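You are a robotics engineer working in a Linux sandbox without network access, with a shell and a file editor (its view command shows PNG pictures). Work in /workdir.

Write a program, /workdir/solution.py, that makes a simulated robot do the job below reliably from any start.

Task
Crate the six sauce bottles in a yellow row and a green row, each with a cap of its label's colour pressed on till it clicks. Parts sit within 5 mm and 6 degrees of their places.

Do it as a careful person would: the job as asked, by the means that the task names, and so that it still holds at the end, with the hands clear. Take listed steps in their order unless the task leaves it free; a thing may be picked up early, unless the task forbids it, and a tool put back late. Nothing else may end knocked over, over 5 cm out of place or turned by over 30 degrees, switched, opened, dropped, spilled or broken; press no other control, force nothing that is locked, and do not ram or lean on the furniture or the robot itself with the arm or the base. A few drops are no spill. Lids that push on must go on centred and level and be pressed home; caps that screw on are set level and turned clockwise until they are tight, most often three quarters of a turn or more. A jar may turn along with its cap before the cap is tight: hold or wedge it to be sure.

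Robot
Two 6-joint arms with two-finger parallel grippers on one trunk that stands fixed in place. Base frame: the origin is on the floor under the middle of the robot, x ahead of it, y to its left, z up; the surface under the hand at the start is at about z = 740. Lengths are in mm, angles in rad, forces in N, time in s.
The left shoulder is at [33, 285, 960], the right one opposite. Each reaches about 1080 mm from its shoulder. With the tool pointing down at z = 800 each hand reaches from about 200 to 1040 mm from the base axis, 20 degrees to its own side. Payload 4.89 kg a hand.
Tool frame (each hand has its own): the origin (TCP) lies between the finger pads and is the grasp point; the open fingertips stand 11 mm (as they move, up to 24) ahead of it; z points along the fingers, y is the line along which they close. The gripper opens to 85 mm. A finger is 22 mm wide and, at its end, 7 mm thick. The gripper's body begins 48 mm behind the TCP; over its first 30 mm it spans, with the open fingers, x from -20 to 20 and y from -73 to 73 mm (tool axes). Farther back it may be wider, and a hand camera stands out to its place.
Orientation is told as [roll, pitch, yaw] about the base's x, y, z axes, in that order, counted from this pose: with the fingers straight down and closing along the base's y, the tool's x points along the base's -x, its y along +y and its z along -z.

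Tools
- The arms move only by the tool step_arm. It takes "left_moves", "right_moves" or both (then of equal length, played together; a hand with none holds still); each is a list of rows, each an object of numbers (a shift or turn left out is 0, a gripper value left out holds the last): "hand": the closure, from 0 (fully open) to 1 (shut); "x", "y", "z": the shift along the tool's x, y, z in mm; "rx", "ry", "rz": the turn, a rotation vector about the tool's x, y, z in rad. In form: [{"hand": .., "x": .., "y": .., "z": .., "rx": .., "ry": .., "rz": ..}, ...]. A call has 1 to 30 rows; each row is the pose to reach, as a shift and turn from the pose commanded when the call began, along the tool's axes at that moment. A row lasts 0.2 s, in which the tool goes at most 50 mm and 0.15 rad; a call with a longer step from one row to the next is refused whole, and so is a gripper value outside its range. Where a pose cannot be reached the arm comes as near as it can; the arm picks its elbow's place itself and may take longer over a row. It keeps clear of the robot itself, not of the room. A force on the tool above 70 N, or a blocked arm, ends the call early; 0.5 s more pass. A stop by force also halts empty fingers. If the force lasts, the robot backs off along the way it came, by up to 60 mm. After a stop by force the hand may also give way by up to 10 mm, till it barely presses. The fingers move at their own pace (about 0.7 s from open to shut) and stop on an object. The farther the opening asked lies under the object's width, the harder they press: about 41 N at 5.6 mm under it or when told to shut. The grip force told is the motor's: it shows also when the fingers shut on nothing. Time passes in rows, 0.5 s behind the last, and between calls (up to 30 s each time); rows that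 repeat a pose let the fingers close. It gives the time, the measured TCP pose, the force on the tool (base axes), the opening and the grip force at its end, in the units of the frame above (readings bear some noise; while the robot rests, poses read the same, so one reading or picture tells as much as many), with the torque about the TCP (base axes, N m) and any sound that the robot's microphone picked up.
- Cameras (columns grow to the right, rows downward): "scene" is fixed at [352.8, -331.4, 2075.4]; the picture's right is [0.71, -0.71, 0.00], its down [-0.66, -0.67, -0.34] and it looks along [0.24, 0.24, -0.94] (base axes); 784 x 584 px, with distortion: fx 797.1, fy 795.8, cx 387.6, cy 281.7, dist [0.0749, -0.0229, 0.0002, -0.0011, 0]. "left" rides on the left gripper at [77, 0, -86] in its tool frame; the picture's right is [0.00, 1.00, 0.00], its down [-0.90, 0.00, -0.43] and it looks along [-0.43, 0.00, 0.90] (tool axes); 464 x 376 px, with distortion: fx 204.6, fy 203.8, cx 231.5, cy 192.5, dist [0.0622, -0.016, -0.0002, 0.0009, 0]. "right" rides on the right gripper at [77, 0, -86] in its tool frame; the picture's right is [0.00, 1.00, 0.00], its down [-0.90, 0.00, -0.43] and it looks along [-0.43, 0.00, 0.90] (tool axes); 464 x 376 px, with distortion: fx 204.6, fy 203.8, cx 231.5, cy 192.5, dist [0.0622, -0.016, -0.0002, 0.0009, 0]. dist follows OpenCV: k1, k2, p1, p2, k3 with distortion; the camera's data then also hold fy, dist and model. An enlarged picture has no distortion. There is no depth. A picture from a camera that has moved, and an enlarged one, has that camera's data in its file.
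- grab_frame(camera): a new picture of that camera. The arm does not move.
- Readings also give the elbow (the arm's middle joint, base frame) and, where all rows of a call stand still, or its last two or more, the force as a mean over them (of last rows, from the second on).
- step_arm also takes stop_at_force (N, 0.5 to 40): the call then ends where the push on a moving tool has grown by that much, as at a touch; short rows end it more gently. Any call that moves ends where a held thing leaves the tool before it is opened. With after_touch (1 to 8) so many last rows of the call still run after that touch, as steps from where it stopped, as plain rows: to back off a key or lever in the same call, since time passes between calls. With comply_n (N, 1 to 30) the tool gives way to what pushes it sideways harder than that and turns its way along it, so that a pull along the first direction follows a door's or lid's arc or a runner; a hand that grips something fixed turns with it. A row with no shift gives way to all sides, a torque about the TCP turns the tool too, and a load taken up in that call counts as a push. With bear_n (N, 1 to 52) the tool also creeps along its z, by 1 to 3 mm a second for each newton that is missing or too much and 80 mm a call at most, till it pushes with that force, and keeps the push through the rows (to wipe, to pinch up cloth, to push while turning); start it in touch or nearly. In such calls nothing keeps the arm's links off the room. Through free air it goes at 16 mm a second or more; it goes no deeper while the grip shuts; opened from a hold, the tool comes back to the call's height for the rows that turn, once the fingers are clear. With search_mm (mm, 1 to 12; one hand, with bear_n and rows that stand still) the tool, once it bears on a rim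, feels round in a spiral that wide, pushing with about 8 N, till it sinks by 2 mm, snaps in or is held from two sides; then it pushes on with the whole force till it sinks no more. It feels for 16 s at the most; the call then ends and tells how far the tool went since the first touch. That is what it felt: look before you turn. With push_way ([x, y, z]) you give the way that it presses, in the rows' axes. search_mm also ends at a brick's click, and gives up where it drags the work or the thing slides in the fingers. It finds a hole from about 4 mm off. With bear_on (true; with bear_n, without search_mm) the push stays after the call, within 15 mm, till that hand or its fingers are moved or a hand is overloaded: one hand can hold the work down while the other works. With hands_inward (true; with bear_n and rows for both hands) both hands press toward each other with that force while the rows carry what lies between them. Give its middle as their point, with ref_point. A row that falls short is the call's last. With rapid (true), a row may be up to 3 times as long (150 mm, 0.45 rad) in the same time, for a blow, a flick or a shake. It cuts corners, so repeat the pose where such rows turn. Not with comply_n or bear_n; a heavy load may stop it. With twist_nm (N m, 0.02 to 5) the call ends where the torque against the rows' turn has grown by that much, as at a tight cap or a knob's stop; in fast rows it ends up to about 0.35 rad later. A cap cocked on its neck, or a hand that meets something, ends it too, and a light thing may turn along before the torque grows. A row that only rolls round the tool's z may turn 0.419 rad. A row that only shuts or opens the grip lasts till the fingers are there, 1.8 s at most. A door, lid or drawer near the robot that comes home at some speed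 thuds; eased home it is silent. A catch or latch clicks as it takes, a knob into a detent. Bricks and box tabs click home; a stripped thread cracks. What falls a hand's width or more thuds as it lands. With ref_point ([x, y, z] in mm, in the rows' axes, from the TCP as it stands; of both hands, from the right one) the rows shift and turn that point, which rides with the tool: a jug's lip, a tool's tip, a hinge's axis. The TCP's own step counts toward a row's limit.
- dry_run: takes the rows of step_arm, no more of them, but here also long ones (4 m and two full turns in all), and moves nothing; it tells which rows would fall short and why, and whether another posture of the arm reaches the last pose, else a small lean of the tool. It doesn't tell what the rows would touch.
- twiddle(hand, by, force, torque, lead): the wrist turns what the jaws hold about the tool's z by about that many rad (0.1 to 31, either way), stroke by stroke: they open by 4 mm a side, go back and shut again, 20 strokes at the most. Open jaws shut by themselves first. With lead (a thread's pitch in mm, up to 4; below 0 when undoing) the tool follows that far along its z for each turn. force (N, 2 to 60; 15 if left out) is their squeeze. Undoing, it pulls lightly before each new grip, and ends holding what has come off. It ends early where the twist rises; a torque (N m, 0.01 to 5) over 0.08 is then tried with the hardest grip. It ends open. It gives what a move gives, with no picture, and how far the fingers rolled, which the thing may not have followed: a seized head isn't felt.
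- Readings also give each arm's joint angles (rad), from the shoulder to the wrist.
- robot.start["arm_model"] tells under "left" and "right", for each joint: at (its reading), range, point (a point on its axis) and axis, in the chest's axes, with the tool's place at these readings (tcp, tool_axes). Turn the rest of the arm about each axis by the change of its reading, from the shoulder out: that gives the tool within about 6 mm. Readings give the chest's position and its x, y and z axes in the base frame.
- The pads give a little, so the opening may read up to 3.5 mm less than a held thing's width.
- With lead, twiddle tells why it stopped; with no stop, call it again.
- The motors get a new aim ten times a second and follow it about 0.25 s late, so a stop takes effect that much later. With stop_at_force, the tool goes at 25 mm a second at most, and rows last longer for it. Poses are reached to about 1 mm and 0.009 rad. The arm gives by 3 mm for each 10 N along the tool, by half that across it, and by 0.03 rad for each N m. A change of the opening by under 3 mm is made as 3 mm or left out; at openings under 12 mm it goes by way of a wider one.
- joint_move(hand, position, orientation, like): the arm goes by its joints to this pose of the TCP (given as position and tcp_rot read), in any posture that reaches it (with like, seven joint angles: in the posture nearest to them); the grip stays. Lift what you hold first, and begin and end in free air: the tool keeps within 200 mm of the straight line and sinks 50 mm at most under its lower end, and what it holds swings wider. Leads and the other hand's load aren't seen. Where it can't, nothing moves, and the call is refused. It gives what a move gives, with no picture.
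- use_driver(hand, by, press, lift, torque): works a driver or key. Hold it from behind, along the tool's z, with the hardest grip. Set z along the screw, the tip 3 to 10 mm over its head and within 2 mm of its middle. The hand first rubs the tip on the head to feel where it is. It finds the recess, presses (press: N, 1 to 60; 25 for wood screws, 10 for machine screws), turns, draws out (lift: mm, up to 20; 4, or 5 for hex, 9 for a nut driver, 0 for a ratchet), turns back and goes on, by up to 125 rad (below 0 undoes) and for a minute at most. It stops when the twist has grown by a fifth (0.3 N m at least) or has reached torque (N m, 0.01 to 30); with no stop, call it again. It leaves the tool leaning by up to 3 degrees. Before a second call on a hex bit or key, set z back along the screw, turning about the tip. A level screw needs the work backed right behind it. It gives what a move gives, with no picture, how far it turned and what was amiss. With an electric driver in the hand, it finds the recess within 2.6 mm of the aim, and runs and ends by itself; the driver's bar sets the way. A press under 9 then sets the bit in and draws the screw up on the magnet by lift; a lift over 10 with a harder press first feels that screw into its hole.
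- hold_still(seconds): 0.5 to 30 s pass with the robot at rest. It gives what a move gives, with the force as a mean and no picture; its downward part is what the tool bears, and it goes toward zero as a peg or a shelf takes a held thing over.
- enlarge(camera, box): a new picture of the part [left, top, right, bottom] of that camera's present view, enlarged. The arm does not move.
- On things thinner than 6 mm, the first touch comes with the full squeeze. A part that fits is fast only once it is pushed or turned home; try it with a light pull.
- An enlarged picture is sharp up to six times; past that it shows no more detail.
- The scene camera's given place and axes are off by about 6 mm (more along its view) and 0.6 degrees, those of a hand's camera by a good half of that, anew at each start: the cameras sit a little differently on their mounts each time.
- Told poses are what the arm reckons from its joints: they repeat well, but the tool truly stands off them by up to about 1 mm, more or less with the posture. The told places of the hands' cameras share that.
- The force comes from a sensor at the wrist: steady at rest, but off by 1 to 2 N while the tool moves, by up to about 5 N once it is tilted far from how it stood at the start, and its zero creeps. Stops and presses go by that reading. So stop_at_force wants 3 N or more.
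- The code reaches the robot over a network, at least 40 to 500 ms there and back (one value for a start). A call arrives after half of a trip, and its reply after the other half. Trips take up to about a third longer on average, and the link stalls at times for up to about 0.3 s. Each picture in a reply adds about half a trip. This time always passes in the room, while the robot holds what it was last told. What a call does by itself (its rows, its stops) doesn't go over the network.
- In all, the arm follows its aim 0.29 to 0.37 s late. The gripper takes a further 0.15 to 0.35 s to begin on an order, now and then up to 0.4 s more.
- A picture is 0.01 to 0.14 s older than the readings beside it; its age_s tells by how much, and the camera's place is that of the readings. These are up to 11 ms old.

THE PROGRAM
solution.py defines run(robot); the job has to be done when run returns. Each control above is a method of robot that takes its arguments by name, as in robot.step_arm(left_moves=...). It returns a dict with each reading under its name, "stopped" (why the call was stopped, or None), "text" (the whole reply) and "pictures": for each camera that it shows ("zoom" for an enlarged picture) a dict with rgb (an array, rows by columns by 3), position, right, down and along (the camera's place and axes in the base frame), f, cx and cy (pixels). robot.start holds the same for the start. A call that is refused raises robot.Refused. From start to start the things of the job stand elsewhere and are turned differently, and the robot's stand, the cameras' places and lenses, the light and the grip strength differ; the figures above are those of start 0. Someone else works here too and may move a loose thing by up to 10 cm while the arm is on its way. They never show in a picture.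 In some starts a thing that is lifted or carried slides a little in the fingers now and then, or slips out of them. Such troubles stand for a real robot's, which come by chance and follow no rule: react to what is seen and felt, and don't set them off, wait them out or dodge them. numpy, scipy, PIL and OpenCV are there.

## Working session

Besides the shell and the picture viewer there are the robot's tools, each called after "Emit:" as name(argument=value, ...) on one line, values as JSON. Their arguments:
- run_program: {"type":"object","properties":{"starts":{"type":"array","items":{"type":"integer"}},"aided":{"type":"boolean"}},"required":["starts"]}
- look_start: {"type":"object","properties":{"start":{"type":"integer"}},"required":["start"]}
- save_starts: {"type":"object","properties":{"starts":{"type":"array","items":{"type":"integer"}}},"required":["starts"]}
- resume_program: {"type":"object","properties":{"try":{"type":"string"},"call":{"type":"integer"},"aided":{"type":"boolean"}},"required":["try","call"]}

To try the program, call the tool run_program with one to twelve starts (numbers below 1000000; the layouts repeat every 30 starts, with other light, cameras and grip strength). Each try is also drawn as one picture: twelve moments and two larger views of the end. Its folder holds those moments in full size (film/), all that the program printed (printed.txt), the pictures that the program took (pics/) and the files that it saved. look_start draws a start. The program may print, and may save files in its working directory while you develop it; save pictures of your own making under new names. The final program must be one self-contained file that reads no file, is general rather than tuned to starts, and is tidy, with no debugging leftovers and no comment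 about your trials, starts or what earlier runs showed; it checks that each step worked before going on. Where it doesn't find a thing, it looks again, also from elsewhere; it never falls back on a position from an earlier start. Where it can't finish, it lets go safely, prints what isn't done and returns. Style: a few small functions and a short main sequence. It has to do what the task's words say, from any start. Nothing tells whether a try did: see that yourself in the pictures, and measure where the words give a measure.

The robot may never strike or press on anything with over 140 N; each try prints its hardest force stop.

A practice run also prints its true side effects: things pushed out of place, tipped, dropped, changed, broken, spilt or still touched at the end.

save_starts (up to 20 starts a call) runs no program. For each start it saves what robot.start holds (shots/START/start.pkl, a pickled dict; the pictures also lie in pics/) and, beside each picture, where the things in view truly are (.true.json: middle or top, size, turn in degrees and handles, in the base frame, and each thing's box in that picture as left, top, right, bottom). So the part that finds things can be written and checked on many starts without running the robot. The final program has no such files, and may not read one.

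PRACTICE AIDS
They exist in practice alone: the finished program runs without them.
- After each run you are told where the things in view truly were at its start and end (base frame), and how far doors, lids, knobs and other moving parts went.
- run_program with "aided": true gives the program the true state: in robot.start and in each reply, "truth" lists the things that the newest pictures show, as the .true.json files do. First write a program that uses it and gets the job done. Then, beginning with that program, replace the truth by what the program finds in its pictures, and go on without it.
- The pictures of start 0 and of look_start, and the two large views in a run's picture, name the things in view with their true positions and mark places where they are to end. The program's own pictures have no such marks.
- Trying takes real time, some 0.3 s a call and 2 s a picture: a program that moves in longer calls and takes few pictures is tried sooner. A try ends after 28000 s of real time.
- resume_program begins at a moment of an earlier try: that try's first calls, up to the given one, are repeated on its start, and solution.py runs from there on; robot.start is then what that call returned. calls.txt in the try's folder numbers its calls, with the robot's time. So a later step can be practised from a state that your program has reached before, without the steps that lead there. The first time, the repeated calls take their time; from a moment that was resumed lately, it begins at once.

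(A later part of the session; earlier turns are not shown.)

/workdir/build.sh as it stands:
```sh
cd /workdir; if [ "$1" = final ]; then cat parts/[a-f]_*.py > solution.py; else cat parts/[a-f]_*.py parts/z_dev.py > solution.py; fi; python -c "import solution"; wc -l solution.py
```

```bash
cd /workdir; cat parts/a_*.py parts/b_*.py parts/c_*.py
```

```text
"""Crates six sauce bottles in a green and a yellow row and presses a matching cap on each.

The work follows the leaflet on the table: green bottles in the back row, their caps, then the
yellow bottles in the front row and their caps. Everything is found with the hand cameras.
Lengths are in mm, angles in rad, forces in N; places are in the robot's base frame.
"""
from collections import Counter
from contextlib import suppress
from dataclasses import dataclass, field

import cv2
import numpy as np
from scipy.optimize import least_squares
from scipy.spatial.transform import Rotation

TABLE = 740.0
UP = np.array([0.0, 0.0, 1.0])
CRATE_SIZE = np.array([116.5, 69.5, 82.0])       # half length, half width, height
CRATE_FLOOR, CELL_PITCH = TABLE + 8, 66.0
LEAFLET_HALF_WIDTH, LEAFLET_HEIGHT = 210.0, 265.0


class Setback(Exception):
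    """A step did not go as it should."""


def turn(angle):
    return Rotation.from_euler("z", angle).as_matrix()


def placed(points, pose):
    """Points of a thing that stands on the table at pose (x, y, yaw), in the base frame."""
    return np.asarray(points, float) @ turn(pose[2]).T + [pose[0], pose[1], TABLE]


def relative(points, pose):
    """Points of the base frame, in the frame of a thing that stands at this pose."""
    return (np.asarray(points, float) - [pose[0], pose[1], TABLE]) @ turn(pose[2])


def distance(a, b):
    return np.hypot(a[0] - b[0], a[1] - b[1])


# ---------------------------------------------------------------- pictures

# Mixes of log red, green and blue. Their steps across an edge change little with the light.
BRIGHT = np.array([1, 1, 1]) / 3
PAINT = np.array([-0.6, 1.2, -0.6])     # green and yellow against table, crate and sauce
FROST = np.array([-1.0, 0.5, 0.8])      # a bottle's mouth against what lies round it
WOOD = np.array([1.5, 0.0, -1.5])       # the crate against the table, the table against paper


class View:
    """An enlarged picture of a hand camera, with that camera's mounting error (mm, mrad)."""

    def __init__(self, picture, error):
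        self.picture, self.error = picture, error
        self.log = cv2.GaussianBlur(np.log(picture["rgb"].astype(np.float32) + 15), (0, 0), 0.8)

    def camera(self, error=None):
        error = self.error if error is None else error
        axes = np.column_stack([self.picture[k] for k in ("right", "down", "along")])
        return (self.picture["position"] + axes @ error[:3],
                axes @ Rotation.from_rotvec(error[3:] / 1000).as_matrix())

    def project(self, points, error=None):
        return project(points, *self.camera(error), self.picture)

    def shows(self, points):
        """Whether these points lie well inside the picture and out of glare."""
        pixels = self.project(points)
        inside = ((pixels > 12) & (pixels < np.array(self.log.shape[1::-1]) - 12)).all(axis=-1)
        column, row = (pixels * inside[..., None]).astype(int).T
        return inside & (self.picture["rgb"][row, column].min(axis=-1) < 200)


def project(points, position, axes, lens):
    seen = (points - position) @ axes
    return seen[..., :2] / np.maximum(seen[..., 2:], 1) * lens["f"] + [lens["cx"], lens["cy"]]


def sample(image, pixels):
    """The image's values at these pixels (rows by columns by 2); NaN outside the picture."""
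    return cv2.remap(image, pixels.astype(np.float32), None, cv2.INTER_LINEAR,
                     borderMode=cv2.BORDER_CONSTANT, borderValue=(np.nan,) * 3)


# ---------------------------------------------------------------- the things and their outlines
# An outline is a pair: short strokes (two points each) and, for each stroke, the colour mix
# that a picture has more of on its left than on its right.

def strokes(points, mix):
    points = np.asarray(points, float)
    return np.stack([points[:-1], points[1:]], axis=1), np.tile(mix, (len(points) - 1, 1))


def arc(radius, z, first, last, mix):
    """Part of a level circle; the angles are in degrees from the side that faces the camera."""
    angles = np.radians(np.arange(first, last + 1, 8))
    return strokes([(radius * np.cos(a), radius * np.sin(a), z) for a in angles], mix)


def joined(*outlines):
    return tuple(np.concatenate(part) for part in zip(*outlines))


def crate_outline():
    """The top edges of the crate's end walls, handles, dividers and sides, in its own frame."""
    across = [(96.7, 55, 80.5, -BRIGHT), (107.4, 55, 80.5, WOOD), (117, 35, 78, WOOD),
              (35.4, 52, 58.5, BRIGHT), (30.6, 52, 58.5, -BRIGHT)]
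    along = [(90, 63.5, 71, -BRIGHT), (90, 70.5, 70.5, WOOD), (85, 2.4, 58.5, BRIGHT)]
    ends, mixes = joined(*[strokes(np.linspace((u, -v, z), (u, v, z), 13), mix) for u, v, z, mix in across],
                         *[strokes(np.linspace((u, v, z), (-u, v, z), 19), mix) for u, v, z, mix in along])
    return joined((ends, mixes), (ends * [-1, -1, 1], mixes))


CRATE_ENDS, CRATE_MIXES = crate_outline()
LABEL_TOP = arc(28.7, 99, -56, 56, -PAINT)
LABEL = joined(LABEL_TOP, arc(28.7, 29, -48, 48, PAINT),
               strokes(np.linspace((8, 27.6, 32), (8, 27.6, 90), 9), PAINT),
               strokes(np.linspace((8, -27.6, 90), (8, -27.6, 32), 9), PAINT))
MOUTH = joined(arc(8.8, 180, 0, 360, -FROST), arc(12.7, 179, 112, 248, FROST), arc(13.7, 174, -64, 64, FROST))
NECK = joined(MOUTH, LABEL_TOP)
CAP_RIM = joined(arc(17.8, 15, 96, 264, PAINT), arc(17.5, 0, -80, 80, PAINT))
CAP_HOLLOW = arc(14.3, 16.4, 0, 360, -BRIGHT)      # shows only on a cap that lies on its top


@dataclass(eq=False)
class Kind:
    name: str
    outline: tuple
    radius: float
    height: float
    grip_width: float
    grip_height: float      # where the fingers hold it, over its foot
    grip_ahead: float       # how far that point lies ahead of the TCP
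    seat: float             # its foot's height once it is set in place
    carry: float            # the TCP's height while it is carried


BOTTLE = Kind("bottle", LABEL, 28.5, 180, 27, 174, 8, CRATE_FLOOR, 1138)
CAP = Kind("cap", CAP_RIM, 18, 16.4, 35.5, 11, 15, CRATE_FLOOR + 168.5, 1000)


@dataclass(eq=False)
class Thing:
    kind: Kind
    colour: str
    xy: np.ndarray


# ---------------------------------------------------------------- fitting outlines to pictures

def facing(view, ends, feet):
    """The strokes of a round thing with its foot at each of these places, turned to the camera."""
    away = view.camera()[0] - feet
    heading = np.exp(1j * np.arctan2(away[..., 1], away[..., 0]))[..., None, None]
    turned = (ends[..., 0] + 1j * ends[..., 1]) * heading
    return np.stack(np.broadcast_arrays(turned.real, turned.imag, ends[..., 2]), axis=-1) + feet[..., None, None, :]


def middles_and_normals(ends):
    along = ends[..., 1, :] - ends[..., 0, :]
    return ends.mean(axis=-2), along[..., ::-1] * [1, -1] / np.linalg.norm(along, axis=-1)[..., None]


def contrast(view, pixels, normals, mixes, gap):
    step = sample(view.log, pixels + gap * normals) - sample(view.log, pixels - gap * normals)
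    return np.nan_to_num((step * mixes).sum(axis=-1))


def match(view, ends, mixes, gap=2.0):
    """How well an outline shows (1 at best), for each placing of its strokes' ends in pixels."""
    ends = ends.reshape(-1, *ends.shape[-3:])
    return np.tanh(contrast(view, *middles_and_normals(ends), mixes, gap) / 0.08).mean(axis=-1)


def search(view, ends, mixes, reach, step):
    """How well an outline shows at best when shifted over the table, and that shift."""
    ticks = np.arange(-reach, reach + step, step)
    shifts = np.array([(x, y, 0) for x in ticks for y in ticks])
    pixel = np.linalg.norm(ends.mean(axis=(0, 1)) - view.camera()[0]) / view.picture["f"]
    scores = match(view, view.project(ends + shifts[:, None, None]), mixes, max(0.7 * step / pixel, 1.5))
    return scores.max(), shifts[scores.argmax()]


def nearest_edges(view, ends, mixes, reach):
    """For each stroke: the strongest edge pixel across it, its normal and its weight."""
    middles, normals = middles_and_normals(ends)
    offsets = np.arange(-reach, reach + 0.1, 0.25)[:, None]
    strength = contrast(view, middles + offsets[..., None] * normals, normals, mixes, 0.8)
    strength *= np.exp(-(offsets / reach) ** 2 / 2)
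    best = strength.argmax(axis=0)
    weights = np.clip(strength.max(axis=0) / 0.06, 0, 1) * (best > 0) * (best < len(offsets) - 1)
    return middles + offsets[best] * normals, normals, weights


def refine(model, values, spreads):
    """Adjusts values, which may be off by spreads, till the model's outlines lie on the edges.

    The model gives (view, stroke ends in pixels, mixes) for each view. Returns (match, values).
    """
    start = values = np.array(values, float)
    for reach in (6, 4, 3, 2.5):
        edges = [nearest_edges(*seen, reach) for seen in model(values)]

        def misfit(trial):
            gaps = [((ends.mean(axis=1) - pixels) * normals).sum(axis=1) * weights
                    for (_, ends, _), (pixels, normals, weights) in zip(model(trial), edges)]
            return np.concatenate([*gaps, (trial - start) / spreads])

        values = least_squares(misfit, values, loss="soft_l1", f_scale=reach / 6, x_scale=spreads).x
    return np.mean([match(*seen) for seen in model(values)]), values


def locate(view, outline, foot, reach):
    """How well a round, upright thing shows near where its foot should be, and where that is."""
    ends, mixes = outline
    foot = foot + search(view, facing(view, ends, foot), mixes, reach, 1.0)[1]
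    ends = facing(view, ends, foot)
    score, shift = refine(lambda d: [(view, view.project(ends + [*d, 0]), mixes)], [0, 0], [3, 3])
    return score, foot + [*shift, 0]


def locate_held_bottle(view, foot):
    """The same for a bottle in the fingers, which may have slid down or tilted in them."""
    ends, mixes = joined(MOUTH, LABEL)
    lever = 1 - ends[..., 2:] / BOTTLE.grip_height
    ends = facing(view, ends, foot)

    def model(d):
        return [(view, view.project(ends + d[:3] + lever * [*d[3:], 0]), mixes)]

    trials = [np.array([0, 0, z, x, y]) for z in range(-18, 3, 2) for x in range(-8, 9, 2) for y in range(-8, 9, 2)]
    rough = trials[match(view, np.array([model(d)[0][1] for d in trials]), mixes, 3).argmax()]
    score, d = refine(model, rough, [1, 1, 4, 3, 3])
    return score, foot + d[:3] + [*d[3:], 0]


def fit_crate(views, pose):
    """How well the crate shows, and its pose, very near the one given."""
    return refine(lambda p: [(view, view.project(placed(CRATE_ENDS, p)), CRATE_MIXES) for view in views],
                  pose, [5, 5, 0.05])


def calibrate(views, pose):
    """Fits the crate's pose and the mounting error of a camera that saw it from several sides."""
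    def model(values):
        return [(view, view.project(placed(CRATE_ENDS, values[:3]), values[3:]), CRATE_MIXES) for view in views]

    def apparent(view):
        turned = [pose + [0, 0, yaw] for yaw in np.radians([-3, -1.5, 0, 1.5, 3])]
        found = [search(view, placed(CRATE_ENDS, p), CRATE_MIXES, 16, 2) for p in turned]
        best = np.argmax([score for score, _ in found])
        return view.project(placed(CRATE_ENDS, turned[best] + found[best][1]))

    def misfit(values):
        return np.r_[np.ravel([ends for _, ends, _ in model(values)] - seen) / 10, values[3:] / 4]

    seen = np.array([apparent(view) for view in views])
    rough = least_squares(misfit, np.r_[pose, np.zeros(6)], loss="soft_l1").x
    return refine(model, rough, [5, 5, 0.05, 5, 5, 5, 5, 5, 5])
```

```bash
cd /workdir; cat parts/d_*.py parts/e_*.py
```

```text
# ---------------------------------------------------------------- finding things on the table

GRID_STEP = 3.0
GRID = np.stack(np.meshgrid(np.arange(165, 1020, GRID_STEP), np.arange(-660, 660, GRID_STEP), TABLE,
                            indexing="ij"), axis=-1)[:, :, 0]


def relief(views, mix, height):
    """A map of the fine detail that all views show at this height over the table."""
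    maps = []
    for view in views:
        level = view.log @ np.float32(mix)
        detail = np.tanh((level - cv2.GaussianBlur(level, (0, 0), 6)) / 0.1)
        maps.append(sample(detail, view.project(GRID + height * UP)))
    return np.nansum(maps, axis=0) / (np.isfinite(maps).sum(axis=0) + 1)


def best_pose(layers, yaws):
    """The score and (x, y, yaw) at which patterns (functions of own x, y) fit their maps best."""
    x, y = GRID_STEP * np.mgrid[-100:101, -100:101]
    trials = []
    for yaw in yaws:
        u, v = x * np.cos(yaw) + y * np.sin(yaw), y * np.cos(yaw) - x * np.sin(yaw)
        score = 0
        for flat, pattern in layers:
            kernel = pattern(u, v)
            score += cv2.filter2D(flat, -1, kernel / np.abs(kernel).sum(), borderType=cv2.BORDER_CONSTANT)
        trials.append((score.max(), *GRID.reshape(-1, 3)[score.argmax(), :2], yaw))
    return max(trials)[0], np.array(max(trials)[1:])


def find_crate(views):
    """How well the crate shows, and its rough pose, from the bright tops of walls and dividers."""
    def ridge(offset, width):
        return (1 - (offset / width) ** 2) * np.exp(-(offset / width) ** 2 / 2)

    def dividers(u, v):
        return ridge(v, 4) * (abs(u) < 90) + ridge(abs(u) - CELL_PITCH / 2, 4) * (abs(v) < 58)

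    def walls(u, v):
        return ridge(abs(v) - 67, 5) * (abs(u) < 100) + ridge(abs(u) - 103, 7) * (abs(v) < 65)

    layers = [(relief(views, BRIGHT, 59), dividers), (relief(views, BRIGHT, 75), walls)]
    return best_pose(layers, np.radians(np.arange(-90, 90, 3)))


def find_leaflet(views, crate):
    """How well the standing leaflet's front edge shows, and the pose of its middle."""
    def edge(u, v):
        beyond = abs(v) - LEAFLET_HALF_WIDTH
        return -u * np.exp(-(u / 5) ** 2 / 2) * np.select([beyond < 0, beyond < 80], [1, -1.5])

    off_crate = (abs(relative(GRID, crate)) > CRATE_SIZE + 30).any(axis=-1)
    return best_pose([(relief(views, WOOD - BRIGHT, 0) * off_crate, edge)], np.radians(np.arange(-30, 31, 1.5)))


def evidence(views, kind, feet, gap=2.0, thinning=1):
    """For each place, how well the views agree that the painted part of such a thing is there."""
    ends, mixes = (part[::thinning] for part in kind.outline)
    total, weight = np.zeros(len(feet)), np.full(len(feet), 0.5)
    for view in views:
        seen = view.shows(feet + ends[..., 2].mean() * UP)
        if kind is BOTTLE:      # from straight above, the shoulder hides the label
            seen &= np.linalg.norm((view.camera()[0] - feet)[:, :2], axis=1) > 70
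        if seen.any():
            total[seen] += match(view, view.project(facing(view, ends, feet[seen])), mixes, gap)
            weight[seen] += 1
    return total / weight


def colour_of(views, kind, foot):
    """The colour just inside a thing's outline. Yellow, even in glare, has no more green than red."""
    ends, mixes = kind.outline
    paint = []
    for view in views:
        if evidence([view], kind, foot[None])[0] > 0.25:
            middles, normals = middles_and_normals(view.project(facing(view, ends, foot)))
            paint.append(sample(view.log, (middles + 4 * np.sign(mixes @ PAINT)[:, None] * normals)[None]))
    if paint:
        return "green" if np.nanpercentile(np.array(paint) @ [-1, 1, 0], 80) > 0.11 else "yellow"


def find_loose(views, kind, count, feet):
    """Up to so many things of a kind, sought at these places, the clearest first."""
    around = np.mgrid[-6:7:2, -6:7:2, 0:1].reshape(3, -1).T
    rough = evidence(views, kind, feet, gap=4, thinning=3)
    found = []
    for _ in range(count + 6):
        near = feet[rough.argmax()] + around
        rough[np.linalg.norm(feet - near.mean(axis=0), axis=1) < 1.9 * kind.radius] = -1
        fine = evidence(views, kind, near)
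        if fine.max() > 0.4:
            found.append((fine.max(), *near[fine.argmax()]))
    feet = np.array(sorted(found, reverse=True)[:count]).reshape(-1, 4)[:, 1:]
    return [Thing(kind, colour_of(views, kind, foot), foot[:2]) for foot in feet]


# ---------------------------------------------------------------- the arms

POINTING_DOWN = np.diag([-1.0, 1.0, -1.0])
TRAVEL_HEIGHT = 1000.0      # an empty hand clears the bottles here
READY_OPENING = 50.0
HANDOVER = np.array([520, 0, 1200.0])
STRETCH = 805.0             # how far from the shoulder the wrist is sent at most


def orientation(yaw, lean=0.0):
    """The tool's axes: pointing down, turned by yaw, with the fingers leaning forward."""
    return Rotation.from_euler("ZY", [yaw, -lean]).as_matrix() @ POINTING_DOWN


def row(shift, rotation=(0, 0, 0)):
    return dict(zip(("x", "y", "z", "rx", "ry", "rz"), map(float, (*shift, *rotation))))


def eased(count):
    return (1 - np.cos(np.linspace(0, np.pi, count + 1)))[:, None] / 2


class Hand:
    def __init__(self, robot, name):
        self.robot, self.name, self.reply = robot, name, robot.start
        self.side = 1 if name == "left" else -1
        self.shoulder = np.array([60, 420 * self.side, 960.0])
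        self.home = np.array([400, 400 * self.side, 1150.0])
        self.lens = robot.start["pictures"][name]
        self.error, self.clicked = np.zeros(6), False
        position, axes = self.pose()
        camera, camera_axes = View(self.lens, self.error).camera()
        self.mount = axes.T @ (camera - position), axes.T @ camera_axes

    def read(self, what):
        return np.array(self.reply[f"{self.name}_{what}"])

    def pose(self):
        return self.read("position"), Rotation.from_euler("xyz", self.read("tcp_rot")).as_matrix() @ POINTING_DOWN

    def point(self, offset):
        """Where a point that rides with the tool is now."""
        position, axes = self.pose()
        return position + axes @ offset

    def bearing(self, xy):
        return np.arctan2(xy[1] - self.shoulder[1], xy[0] - self.shoulder[0])

    def wrist(self, position, axes):
        """Where the wrist is for this pose of the tool, and how far the arm stretches for it."""
        reach = position - 242 * axes[:, 2] - self.shoulder
        heading = np.arctan2(reach[1], reach[0]) + self.side * np.arcsin(138 / max(np.hypot(*reach[:2]), 139))
        outward = turn(heading)[:, 0]
        link = np.cross(axes[:, 2], np.cross(UP, outward))
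        reach -= 100 * link / np.linalg.norm(link)
        return reach + self.shoulder, np.hypot(reach @ outward, reach[2])

    def reaches(self, position, axes):
        """Whether this pose is neither too far out nor too near the robot's own body."""
        back = position - 242 * axes[:, 2]
        return back[0] > 245 and distance(back, self.shoulder) > 305 and self.wrist(position, axes)[1] < STRETCH

    def step(self, rows, **options):
        self.reply = self.robot.step_arm(**{f"{self.name}_moves": rows}, **options)
        self.clicked |= "snap" in str(self.reply.get("heard"))
        return self.reply["stopped"]

    def path(self, goal, goal_axes):
        """Rows to a pose, on a curve that keeps near the robot and so away from the leaflet."""
        position, axes = self.pose()
        first, last = Rotation.from_matrix([axes @ POINTING_DOWN, goal_axes @ POINTING_DOWN]).as_rotvec()
        near, far = sorted([position, np.array(goal, float)], key=lambda p: p[0])
        via = np.array([max(near[0], self.home[0]), far[1], (near[2] + far[2]) / 2])
        for count in range(1, 200):
            t = eased(count)
            points = (1 - t) ** 2 * position + 2 * t * (1 - t) * via + t ** 2 * goal
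            turns = (1 - t) * first + t * last
            if all(np.linalg.norm(np.diff(values, axis=0), axis=1).max() < most
                   for values, most in ((points, 47), (turns, 0.135))):
                break
        turns = Rotation.from_matrix(axes.T @ Rotation.from_rotvec(turns).as_matrix() @ POINTING_DOWN)
        return list(map(row, (points - position) @ axes, turns.as_rotvec()))[1:]

    def go(self, goal, axes=POINTING_DOWN):
        for _ in range(4):
            rows = self.path(goal, axes)
            if self.step(rows if len(rows) <= 30 else rows[:20]) or len(rows) <= 30:
                break
        if np.linalg.norm(self.pose()[0] - goal) > 8:
            raise Setback(f"the {self.name} hand did not get where it was sent")

    def shift(self, by, pace=45, **options):
        """Moves in a straight line, by at most pace in a row; tells why it stopped, if it did."""
        by = np.asarray(by, float) @ self.pose()[1]
        return self.step([row(t * by) for t in eased(int(1.57 * np.linalg.norm(by) / pace) + 1)[1:]], **options)

    def rise_to(self, height):
        for _ in range(2):      # a move ends early where a thing slips out
            if self.pose()[0][2] < height - 2:
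                self.shift((height - self.pose()[0][2]) * UP)

    def grip(self, opening):
        self.step([{"hand": 1 - opening / 85}])

    def is_holding(self):
        return self.read("opening") > 10 and self.read("finger_force") > 10

    def park(self):
        if np.linalg.norm(self.pose()[0] - self.home) > 10:
            self.rise_to(TRAVEL_HEIGHT)
            self.go(self.home)

    def view(self, box):
        reply = self.robot.enlarge(camera=self.name, box=[int(edge) for edge in box])
        return View(reply["pictures"]["zoom"], self.error)

    def view_of(self, foot, radius, low, high):
        """An enlarged picture of the space round this foot point, between two heights over it."""
        corners = foot + np.array([(x, y, z) for x in (-radius, radius) for y in (-radius, radius)
                                   for z in (low, high)]) @ self.level_axes().T
        pixels = project(corners, self.point(self.mount[0]), self.pose()[1] @ self.mount[1], self.lens)
        size = np.array(self.lens["rgb"].shape[1::-1])
        return self.view([*np.clip(pixels.min(axis=0), 0, size - 40), *np.clip(pixels.max(axis=0), 40, size - 1)])

    def level_axes(self):
        axes = self.pose()[1]
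        return turn(np.arctan2(-axes[0, 1], axes[1, 1]))


# ---------------------------------------------------------------- planning a grip

# Balls (x, y, z, radius in the tool's frame) that cover the open fingers, gripper and camera.
HAND_BALLS = np.array([(0, side * y, z, radius) for side in (1, -1)
                       for y, z, radius in [(30, 8, 12), (37, -14, 15), (44, -36, 19), (48, -60, 22)]]
                      + [(0, 0, -75, 36), (0, 0, -110, 40), (0, 0, -150, 42), (0, 0, -195, 45), (0, 0, -242, 55),
                         (83, 0, -99, 26), (55, 0, -115, 15), (-42, 0, -125, 20)], float)
LEANS = np.radians([0, 4, 8, 12, 16, 24, 32, -16, -28])
CYLINDERS = {BOTTLE: [(28.5, 125), (23, 145), (18, 192)], CAP: [(18, 16)]}      # radius, height


@dataclass
class Cell:
    colour: str
    offset: tuple
    holds: list = field(default_factory=list)
    pressed: bool = False

    def needs(self):
        return (BOTTLE, CAP, None)[len(self.holds)]


@dataclass
class Scene:
    crate: np.ndarray = None
    leaflet: np.ndarray = None
    cells: list = field(default_factory=list)
    loose: list = field(default_factory=list)
    setbacks: list = field(default_factory=list)    # where the things lay that gave trouble

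    def place(self, cell, kind):
        """Where the foot of such a thing belongs in this cell."""
        return np.r_[placed([*cell.offset, 0], self.crate)[:2], kind.seat]

    def wanted(self, things):
        """How many of each kind and colour the cells still need beyond these things."""
        needed = Counter((kind, cell.colour) for cell in self.cells for kind in (BOTTLE, CAP) if kind not in cell.holds)
        return needed - Counter((thing.kind, thing.colour) for thing in things)

    def crated(self, but=None):
        """The bottles that stand in the crate, but for one cell's."""
        return [Thing(BOTTLE, cell.colour, self.place(cell, BOTTLE)[:2])
                for cell in self.cells if cell.holds and cell is not but]

    def setbacks_with(self, thing):
        return sum(distance(thing.xy, xy) < 25 for xy in self.setbacks)

    def gaps(self, points, things):
        """How far each point is from the crate, the leaflet and these things."""
        gaps = [np.linalg.norm(np.maximum(abs(relative(points, self.crate)) - CRATE_SIZE, 0), axis=1)]
        if self.leaflet is not None:
            u, v, z = relative(points, self.leaflet).T
            gaps.append(np.max([0.451 * z - 0.892 * u, abs(v) - LEAFLET_HALF_WIDTH, z - LEAFLET_HEIGHT], axis=0))
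        for thing in things:
            apart = np.linalg.norm(points[:, :2] - thing.xy, axis=1)
            gaps += [np.hypot(np.maximum(apart - radius, 0), np.maximum(points[:, 2] - TABLE - height, 0))
                     for radius, height in CYLINDERS[thing.kind]]
        return np.min(gaps, axis=0)


@dataclass
class Plan:
    merit: float
    hand: Hand
    thing: Thing
    lean: float
    pick_yaw: float
    place_yaw: float
    held: np.ndarray = None     # while the thing is gripped: its foot, in the tool's frame


def grip_position(kind, foot, axes):
    return foot + kind.grip_height * UP - kind.grip_ahead * axes[:, 2]


def best_yaw(hand, kind, foot, lean, scene, others):
    """The merit and yaw of the grip at this place that leaves the hand most room."""
    choices = [(-np.inf, 0.0)]
    for twist in np.radians(np.arange(-135, 136, 15)):
        yaw = hand.bearing(foot) + twist
        axes = orientation(yaw, lean)
        position = grip_position(kind, foot, axes)
        if abs(yaw) < 2.9 and hand.reaches(np.r_[position[:2], kind.carry], axes):
            balls = np.vstack([position + HAND_BALLS[:, :3] @ axes.T, hand.wrist(position, axes)[0]])
            room = (scene.gaps(balls, others) - np.r_[HAND_BALLS[:, 3], 60]).min()
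            if room > 0:
                choices.append((min(room, 20) - 3 * abs(twist) - max(7.5 * lean, -30 * lean), yaw))
    return max(choices)


def choose_plan(hands, scene, cell, kind):
    """Which loose thing goes to this cell, with which hand and how."""
    plans = []
    for thing in [t for t in scene.loose if t.kind is kind and t.colour == cell.colour]:
        others = [t for t in scene.loose if t is not thing]
        for hand in [h for h in hands if h.side * thing.xy[1] > -220 and scene.setbacks_with(thing) < 3]:
            for lean in LEANS:
                pick = best_yaw(hand, kind, np.r_[thing.xy, TABLE], lean, scene, others + scene.crated())
                place = best_yaw(hand, kind, scene.place(cell, kind), lean, scene, others + scene.crated(but=cell))
                merit = pick[0] + place[0] + hand.side * thing.xy[1] / 100
                if np.isfinite(merit):
                    plans.append(Plan(merit, hand, thing, lean, pick[1], place[1]))
    return max(plans, key=lambda plan: plan.merit, default=None)
```

```bash
cd /workdir; cat parts/f_*.py parts/z_dev.py
```

```text
# ---------------------------------------------------------------- looking over the table

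SURVEY_HEIGHT = 1175.0
SURVEY_STOPS = [(510, 100, 0.0), (690, 100, 0.17), (690, -100, 0.17), (510, -100, 0.0)]     # x, y, lean
SURVEY_TILES = [(0, 0, 270, 220), (194, 0, 464, 220)]
SURVEY_SHIFTS = [(0, 0), (-150, -45), (70, 40), (-60, 35)]


def survey(hands, attempt):
    """Views of the whole table from both hands side by side; each attempt looks from elsewhere."""
    views, (dx, dy) = [], SURVEY_SHIFTS[attempt % len(SURVEY_SHIFTS)]
    for x, y, lean in SURVEY_STOPS:
        paths = [hand.path([x + dx, y + dy + 210 * hand.side, SURVEY_HEIGHT], orientation(0, lean)) for hand in hands]
        count = max(map(len, paths))
        left, right = (path + path[-1:] * (count - len(path)) for path in paths)
        reply = hands[0].robot.step_arm(left_moves=left, right_moves=right)
        for hand in hands:
            hand.reply = reply
            views += [hand.view(tile) for tile in SURVEY_TILES]
    return views


def crate_view(hand, scene):
    return hand.view_of(np.r_[scene.crate[:2], TABLE], 125, 60, 82)


def measure_crate(hands, scene):
    """Looks at the crate from several sides with each camera, which also calibrates it."""
    poses = []
    for hand, other in zip(hands, hands[::-1]):
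        other.park()
        views = []
        for twist, ahead in [(-1.2, -15), (0, -35), (0, 45), (1.2, -15)]:
            yaw = hand.bearing(scene.crate) + twist
            hand.go(placed([ahead, 0, TRAVEL_HEIGHT - TABLE], [*scene.crate[:2], yaw]), orientation(yaw))
            views.append(crate_view(hand, scene))
        score, values = calibrate(views, scene.crate)
        if score < 0.65:
            raise Setback("the crate is not where it seemed to be")
        hand.error[:] = values[3:]
        poses.append(values[:3])
    if distance(*poses) > 5:
        raise Setback("the crate has moved")
    scene.crate = np.mean(poses, axis=0)


def find_supplies(views, scene):
    """The loose bottles and caps that these views show."""
    found, feet = [], GRID[::2, ::2].reshape(-1, 3)
    for kind in (BOTTLE, CAP):
        count = sum(kind not in cell.holds for cell in scene.cells)
        found += find_loose(views, kind, count, feet[scene.gaps(feet, found) > kind.radius - 6])
    return found


def follow_crate(views, scene):
    """Updates the crate's pose if these views show it better elsewhere."""
    rough = find_crate(views)[1]
    rough[2] += np.pi * np.round((scene.crate[2] - rough[2]) / np.pi)
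    (here, _), (there, pose) = fit_crate(views, scene.crate), fit_crate(views, rough)
    if there > here + 0.1:
        scene.crate = pose


def take_stock(hands, scene, attempt, views=()):
    """Finds the loose things anew, and looks again from elsewhere while any is missing."""
    views = list(views)
    for extra in range(3):
        if extra or not views:
            park(hands)
            views += survey(hands, attempt + extra)
            follow_crate(views, scene)
        found = find_supplies(views, scene)
        if not scene.wanted(found):
            break
    for thing in scene.loose:       # one that was seen before may only be hidden now
        if scene.wanted(found)[thing.kind, thing.colour] and all(distance(thing.xy, t.xy) > 30 for t in found):
            found.append(thing)
    scene.loose = found


def explore(hands, scene):
    """Finds the crate, the leaflet and the loose things, and gives each cell its colour."""
    for attempt in range(4):
        views = survey(hands, attempt)
        scene.crate = find_crate(views)[1]
        try:
            measure_crate(hands, scene)
            break
        except Setback as setback:
            print(f"Looking again: {setback}.")
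            park(hands)
    else:
        raise Setback("the crate was not found, so nothing is crated")
    score, leaflet = find_leaflet(views, scene.crate)
    scene.leaflet = leaflet if score > 0.1 else None
    back = 1 if turn(scene.crate[2])[0, 1] > 0 else -1
    for colour, side in (("green", back), ("yellow", -back)):
        cells = [Cell(colour, (CELL_PITCH * u, CELL_PITCH * side / 2)) for u in (-1, 0, 1)]
        scene.cells += sorted(cells, key=lambda cell: -scene.place(cell, BOTTLE)[0])
    take_stock(hands, scene, attempt, views)


def park(hands):
    for hand in sorted(hands, key=lambda hand: hand.pose()[0][2]):
        hand.park()


# ---------------------------------------------------------------- the steps

def sight(hand, outline, foot, reach, complaint):
    """Where the foot of a thing is, seen close up; if it does not show, seen from higher up."""
    radius, heights = np.linalg.norm(outline[0][..., :2], axis=-1).max(), outline[0][..., 2]
    for margin in (5, 25):
        view = hand.view_of(foot, radius + reach + margin, heights.min(), heights.max())
        score, seen = locate(view, outline, foot, reach)
        if score > 0.45:
            return seen, view
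        hand.shift(20 * UP)
    raise Setback(complaint)


def check_grip(hand, kind):
    if not hand.is_holding() or abs(hand.read("opening") - kind.grip_width) > 4:
        raise Setback("it is not in the fingers")


def close_on(hand, kind, foot, position):
    """Moves gently to this position and grips; gives the thing's foot in the tool's frame."""
    if hand.shift(position - hand.pose()[0], pace=15, stop_at_force=8):
        raise Setback("the fingers met something")
    hand.grip(0)
    check_grip(hand, kind)
    position, axes = hand.pose()
    return (foot - position) @ axes * [1, 0, 1]


def pick(plan):
    """Grips the thing on the table, once two looks agree on its place; tells if it lay on its top."""
    hand, thing, kind = plan.hand, plan.thing, plan.thing.kind
    axes = orientation(plan.pick_yaw, plan.lean)
    foot = np.r_[thing.xy, TABLE]
    hand.go(np.r_[grip_position(kind, foot, axes)[:2], TRAVEL_HEIGHT], axes)
    hand.grip(READY_OPENING)
    first, view = sight(hand, kind.outline, foot, 10, "it is not where it was")
    upturned = kind is CAP and locate(view, CAP_HOLLOW, first, 2)[0] > 0.6
    hand.shift(grip_position(kind, first, axes) + 45 * UP - hand.pose()[0])
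    foot, view = sight(hand, kind.outline, first, 8, "it has moved")
    if distance(first, foot) > 3:
        raise Setback("it has moved")
    if colour_of([view], kind, foot) not in (thing.colour, None):
        raise Setback("it has the other colour")
    thing.xy, plan.held = foot[:2], close_on(hand, kind, foot, grip_position(kind, foot, axes))
    return upturned


def turn_over(plan, taker, scene, cell):
    """Holds an upturned cap out level for the other hand, which grips it from its top and goes on."""
    giver, obstacles = plan.hand, scene.loose + scene.crated(but=cell)
    choices = [(*best_yaw(taker, CAP, scene.place(cell, CAP), lean, scene, obstacles), lean) for lean in LEANS]
    _, yaw, lean = max(choices)
    giving = Rotation.from_euler("ZX", giver.side * np.radians([35, -90])).as_matrix()
    taking = Rotation.from_euler("ZY", np.radians([-55 * giver.side, 90])).as_matrix()
    outward, axes = taking @ UP, taking @ orientation(0, lean)
    giver.park()
    check_grip(giver, CAP)
    giver.go(HANDOVER, giving @ orientation(0, plan.lean))
    check_grip(giver, CAP)
    foot = giver.point(plan.held) - CAP.height * outward
    position = foot + CAP.grip_height * outward - CAP.grip_ahead * axes[:, 2]
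    taker.grip(READY_OPENING)
    try:
        taker.go(position + 80 * outward, axes)
        held = close_on(taker, CAP, foot, position)
        giver.grip(READY_OPENING)
        plan.hand, plan.lean, plan.held, plan.place_yaw = taker, lean, held, yaw
    finally:
        if plan.hand is giver:
            taker.grip(READY_OPENING)
        taker.shift(80 * outward)
        park([taker, giver])


def carry(plan, place, yaw):
    """Lifts the held thing clear of all others and brings it over this place."""
    hand, kind, axes = plan.hand, plan.thing.kind, orientation(yaw, plan.lean)
    hand.shift(30 * UP)
    check_grip(hand, kind)
    hand.rise_to(kind.carry)
    check_grip(hand, kind)
    hand.go(np.r_[(place - axes @ plan.held)[:2], kind.carry], axes)
    check_grip(hand, kind)


def let_go(plan):
    plan.hand.grip(READY_OPENING)
    plan.held = None
    plan.hand.shift(50 * UP)


def free_hand(plan):
    """After a setback: what the hand still holds is set down where it was taken."""
    hand, foot = plan.hand, np.r_[plan.thing.xy, TABLE]
    if plan.held is not None and hand.is_holding():
        with suppress(Setback):
            carry(plan, foot, plan.pick_yaw)
            hand.shift(foot + 28 * UP - hand.point(plan.held))
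        if hand.is_holding():
            hand.shift((TABLE - 8 - hand.point(plan.held)[2]) * UP, pace=15, stop_at_force=5)
    hand.grip(READY_OPENING)
    hand.rise_to(TRAVEL_HEIGHT)


def lower_bottle(hand, held, place):
    """Lowers the held bottle into a cell till it stands; tells whether it got to the floor."""
    if hand.shift(place + 92 * UP - hand.point(held), stop_at_force=7):
        return False
    foot = hand.point(held)
    score, seen = locate_held_bottle(hand.view_of(foot, 32, 0, 190), foot)
    slip = seen - foot if score > 0.3 else np.zeros(3)
    hand.shift((place - foot - slip) * [1, 1, 0])
    touched = hand.shift(-104 * UP, stop_at_force=7)
    return bool(touched) and hand.point(held)[2] + slip[2] < place[2] + 12


def crate_bottle(plan, scene, cell):
    hand = plan.hand
    score, pose = fit_crate([crate_view(hand, scene)], scene.crate)
    partly_hidden = sum(BOTTLE in other.holds for other in scene.cells) >= 2
    if score < (0.25 if partly_hidden else 0.4) or distance(pose, scene.crate) > 5:
        raise Setback("the crate has moved")
    scene.crate = pose
    place = scene.place(cell, BOTTLE)
    for u, v in [(0, 0), (0, 0), (2, 2), (-2, -2), (2, -2), (-2, 2)]:
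        if lower_bottle(hand, plan.held, place + turn(scene.crate[2]) @ [u, v, 0]) or not hand.is_holding():
            break
        hand.shift(15 * UP)
    else:
        raise Setback("it does not go into the cell")
    let_go(plan)
    sight(hand, NECK, place, 7, "it does not show in the cell")
    cell.holds.append(BOTTLE)


def lower_cap(hand, held, bottle):
    """Sets the held cap on the bottle's neck; tells whether it went over the mouth."""
    seat = (CAP.seat - BOTTLE.seat) * UP
    hand.shift(bottle + seat + 65 * UP - hand.point(held))
    bottle, _ = sight(hand, NECK, bottle, 7, "no open bottle shows in the cell")
    hand.shift(bottle + seat + 24 * UP - hand.point(held))
    touched = hand.shift(-32 * UP, pace=4, stop_at_force=5)
    return bool(touched) and hand.point(held)[2] < CAP.seat + 8


def press_cap(hand, cap, lean):
    """Presses on the middle of a cap with the shut fingertips; tells whether it sank home."""
    tip = np.array([11 * np.sign(lean), 0, 24])
    down = [float(part) for part in -UP @ hand.pose()[1]]
    hand.grip(0)
    hand.shift(cap + (CAP.height + 8) * UP - hand.point(tip))
    hand.shift(-14 * UP, pace=2, stop_at_force=5)
    touch = hand.point(tip)[2]
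    for force in (30, 50):
        hand.step([row([0, 0, 0])] * 7, bear_n=force, push_way=down)
        sunk = touch - hand.point(tip)[2] > 1.0
        if sunk and hand.clicked:
            break
    hand.shift(65 * UP)
    return sunk or hand.clicked


def cap_bottle(plan, scene, cell):
    hand = plan.hand
    hand.clicked = False
    for _ in range(3):
        if lower_cap(hand, plan.held, scene.place(cell, BOTTLE)) or not hand.is_holding():
            break
        hand.shift(15 * UP)
    else:
        raise Setback("it does not go over the mouth")
    cap = np.r_[hand.point(plan.held)[:2], CAP.seat]
    let_go(plan)
    pressed = False
    for _ in range(3):
        cap, _ = sight(hand, CAP.outline, cap, 5, "it is not on the bottle")
        if pressed:
            break
        pressed = press_cap(hand, cap, plan.lean)
    cell.holds.append(CAP)
    cell.pressed = pressed


def fill(hands, scene, cell, kind):
    """Brings a bottle or a cap of the right colour to this cell, and tries again after setbacks."""
    while kind not in cell.holds and (plan := choose_plan(hands, scene, cell, kind)):
        other = hands[plan.hand is hands[0]]
        other.park()
        scene.loose.remove(plan.thing)
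        try:
            if pick(plan):
                turn_over(plan, other, scene, cell)
            carry(plan, scene.place(cell, kind), plan.place_yaw)
            (crate_bottle if kind is BOTTLE else cap_bottle)(plan, scene, cell)
            plan.hand.rise_to(TRAVEL_HEIGHT)
        except (Setback, plan.hand.robot.Refused) as setback:
            print(f"Setback with a {cell.colour} {kind.name}: {setback}.")
            free_hand(plan)
            scene.setbacks.append(plan.thing.xy)
            if len(scene.setbacks) > 12:
                raise Setback("too much goes wrong") from setback
            take_stock(hands, scene, attempt=scene.setbacks_with(plan.thing) - 1)


def fill_crate(hands, scene):
    for colour in ("green", "yellow"):
        for kind in (BOTTLE, CAP):
            for cell in scene.cells:
                if cell.colour == colour and cell.needs() is kind:
                    fill(hands, scene, cell, kind)


def run(robot):
    hands, scene = [Hand(robot, "left"), Hand(robot, "right")], Scene()
    try:
        explore(hands, scene)
        fill_crate(hands, scene)
        if scene.wanted([]):
            take_stock(hands, scene, attempt=0)
            fill_crate(hands, scene)
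        park(hands)
    except (Setback, robot.Refused) as trouble:
        print(f"Not finished: {trouble}.")
    for cell in scene.cells:
        if not cell.pressed:
            lack = f"has no {cell.needs().name}" if cell.needs() else "has a cap that did not click"
            print(f"Not done: a cell of the {cell.colour} row {lack}.")


# ======== development logging
import inspect, pickle, traceback
LOG = []
def _caller():
    return [f.function for f in inspect.stack(0)[2:8] if f.function not in ('shift', 'go', 'grip', 'view_of', 'rise_to', '<listcomp>', '<genexpr>', 'wrap')]
_step, _view, _run = Hand.step, Hand.view, run
def step(s, rows, **kw):
    r = _step(s, rows, **kw)
    print('   ', _caller()[0], s.name[0], s.reply['time_s'], s.read('position'), s.read('tcp_rot'), 'F', s.read('ft_force'), 'o', s.read('opening'), s.read('finger_force'), kw.get('bear_n', ''), (r or '')[:150], s.reply.get('heard', ''))
    return r
def view(s, box):
    r = s.robot.enlarge(camera=s.name, box=[int(e) for e in box]); p = r['pictures']['zoom']; T = r.get('truth', [])
    LOG.append(dict(hand=s.name, pic=dict(p, rgb=cv2.imencode('.png', p['rgb'])[1]), pose=s.pose(), opening=s.read('opening'), tag=_caller()[:2], truth=T, error=s.error.copy(), time=s.reply['time_s']))
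    return View(p, s.error)
Hand.step, Hand.view = step, view
def _wrap(name, show):
    f = globals()[name]
    def wrap(*a, **k):
        r = f(*a, **k); print('  ', name, show(r, *a)); return r
    globals()[name] = wrap
def _true(foot, name):
    T = [t for t in LOG[-1]['truth'] if name in t['name']]
    if not T: return ''
    t = min(T, key=lambda t: np.linalg.norm(foot - [*t['centre'][:2], t['foot_top_z'][0]]))
    return 'true %s %s tilt %s err %s' % (t['centre'], t['foot_top_z'], t['tilt'], (foot[:2] - t['centre'][:2]).round(1))
_wrap('locate', lambda r, v, o, *a: 'HOLLOW ' * (o is CAP_HOLLOW) + '#%d %.2f %s %s' % (len(LOG) - 1, r[0], r[1].round(1), _true(r[1], 'cap' if o is CAP_RIM or o is CAP_HOLLOW else 'sauce')))
_wrap('locate_held_bottle', lambda r, v, f: '#%d %.2f slip %s %s' % (len(LOG) - 1, r[0], (r[1] - f).round(1), _true(r[1], 'sauce')))
for _n in ('fit_crate', 'calibrate', 'find_crate', 'find_leaflet'):
    _wrap(_n, lambda r, *a: '%.2f %s %s' % (r[0], r[1].round(2), [(t['centre'], t['yaw']) for t in LOG[-1]['truth'] if 'crate' in t['name']]))
_wrap('find_supplies', lambda r, v, s: (s.wanted(r) and 'INCOMPLETE', [(str(t.colour)[0] + t.kind.name[0], *t.xy.round().tolist()) for t in r]))
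_wrap('choose_plan', lambda p, h, s, c, k: 'NOPLAN' if p is None else 'PLAN %s %s %s -> %s %s merit %.0f lean %.2f yaws %.2f %.2f' % (c.colour, k.name, p.thing.xy, s.place(c, k).round(1), p.hand.name, p.merit, p.lean, p.pick_yaw, p.place_yaw))
def run(robot):
    np.set_printoptions(suppress=True, linewidth=200)
    raw = robot.step_arm
    class Logged:
        def __getattr__(s, k): return getattr(robot, k)
        def step_arm(s, **kw):
            r = raw(**kw)
            if r['stopped'] and 'left_moves' in kw and 'right_moves' in kw: print('SURVEY STOP', r['time_s'], r['stopped'])
            return r
    try: _run(Logged())
    except Exception: print(traceback.format_exc())
    finally:
        print('.\n' + ' ' * 3000)
        pickle.dump((LOG, {k: v for k, v in robot.start.items() if k != 'pictures'}, {}), open('log.pkl', 'wb'))
```

```bash
cd /workdir; sh build.sh final; awk 'length > 120 {print FILENAME": "FNR": "length}' solution.py; python -m pyflakes solution.py 2>&1 | head; grep -n "truth\|pickle\|open(" solution.py
```

```text
932 solution.py
python3.13: No module named pyflakes
```

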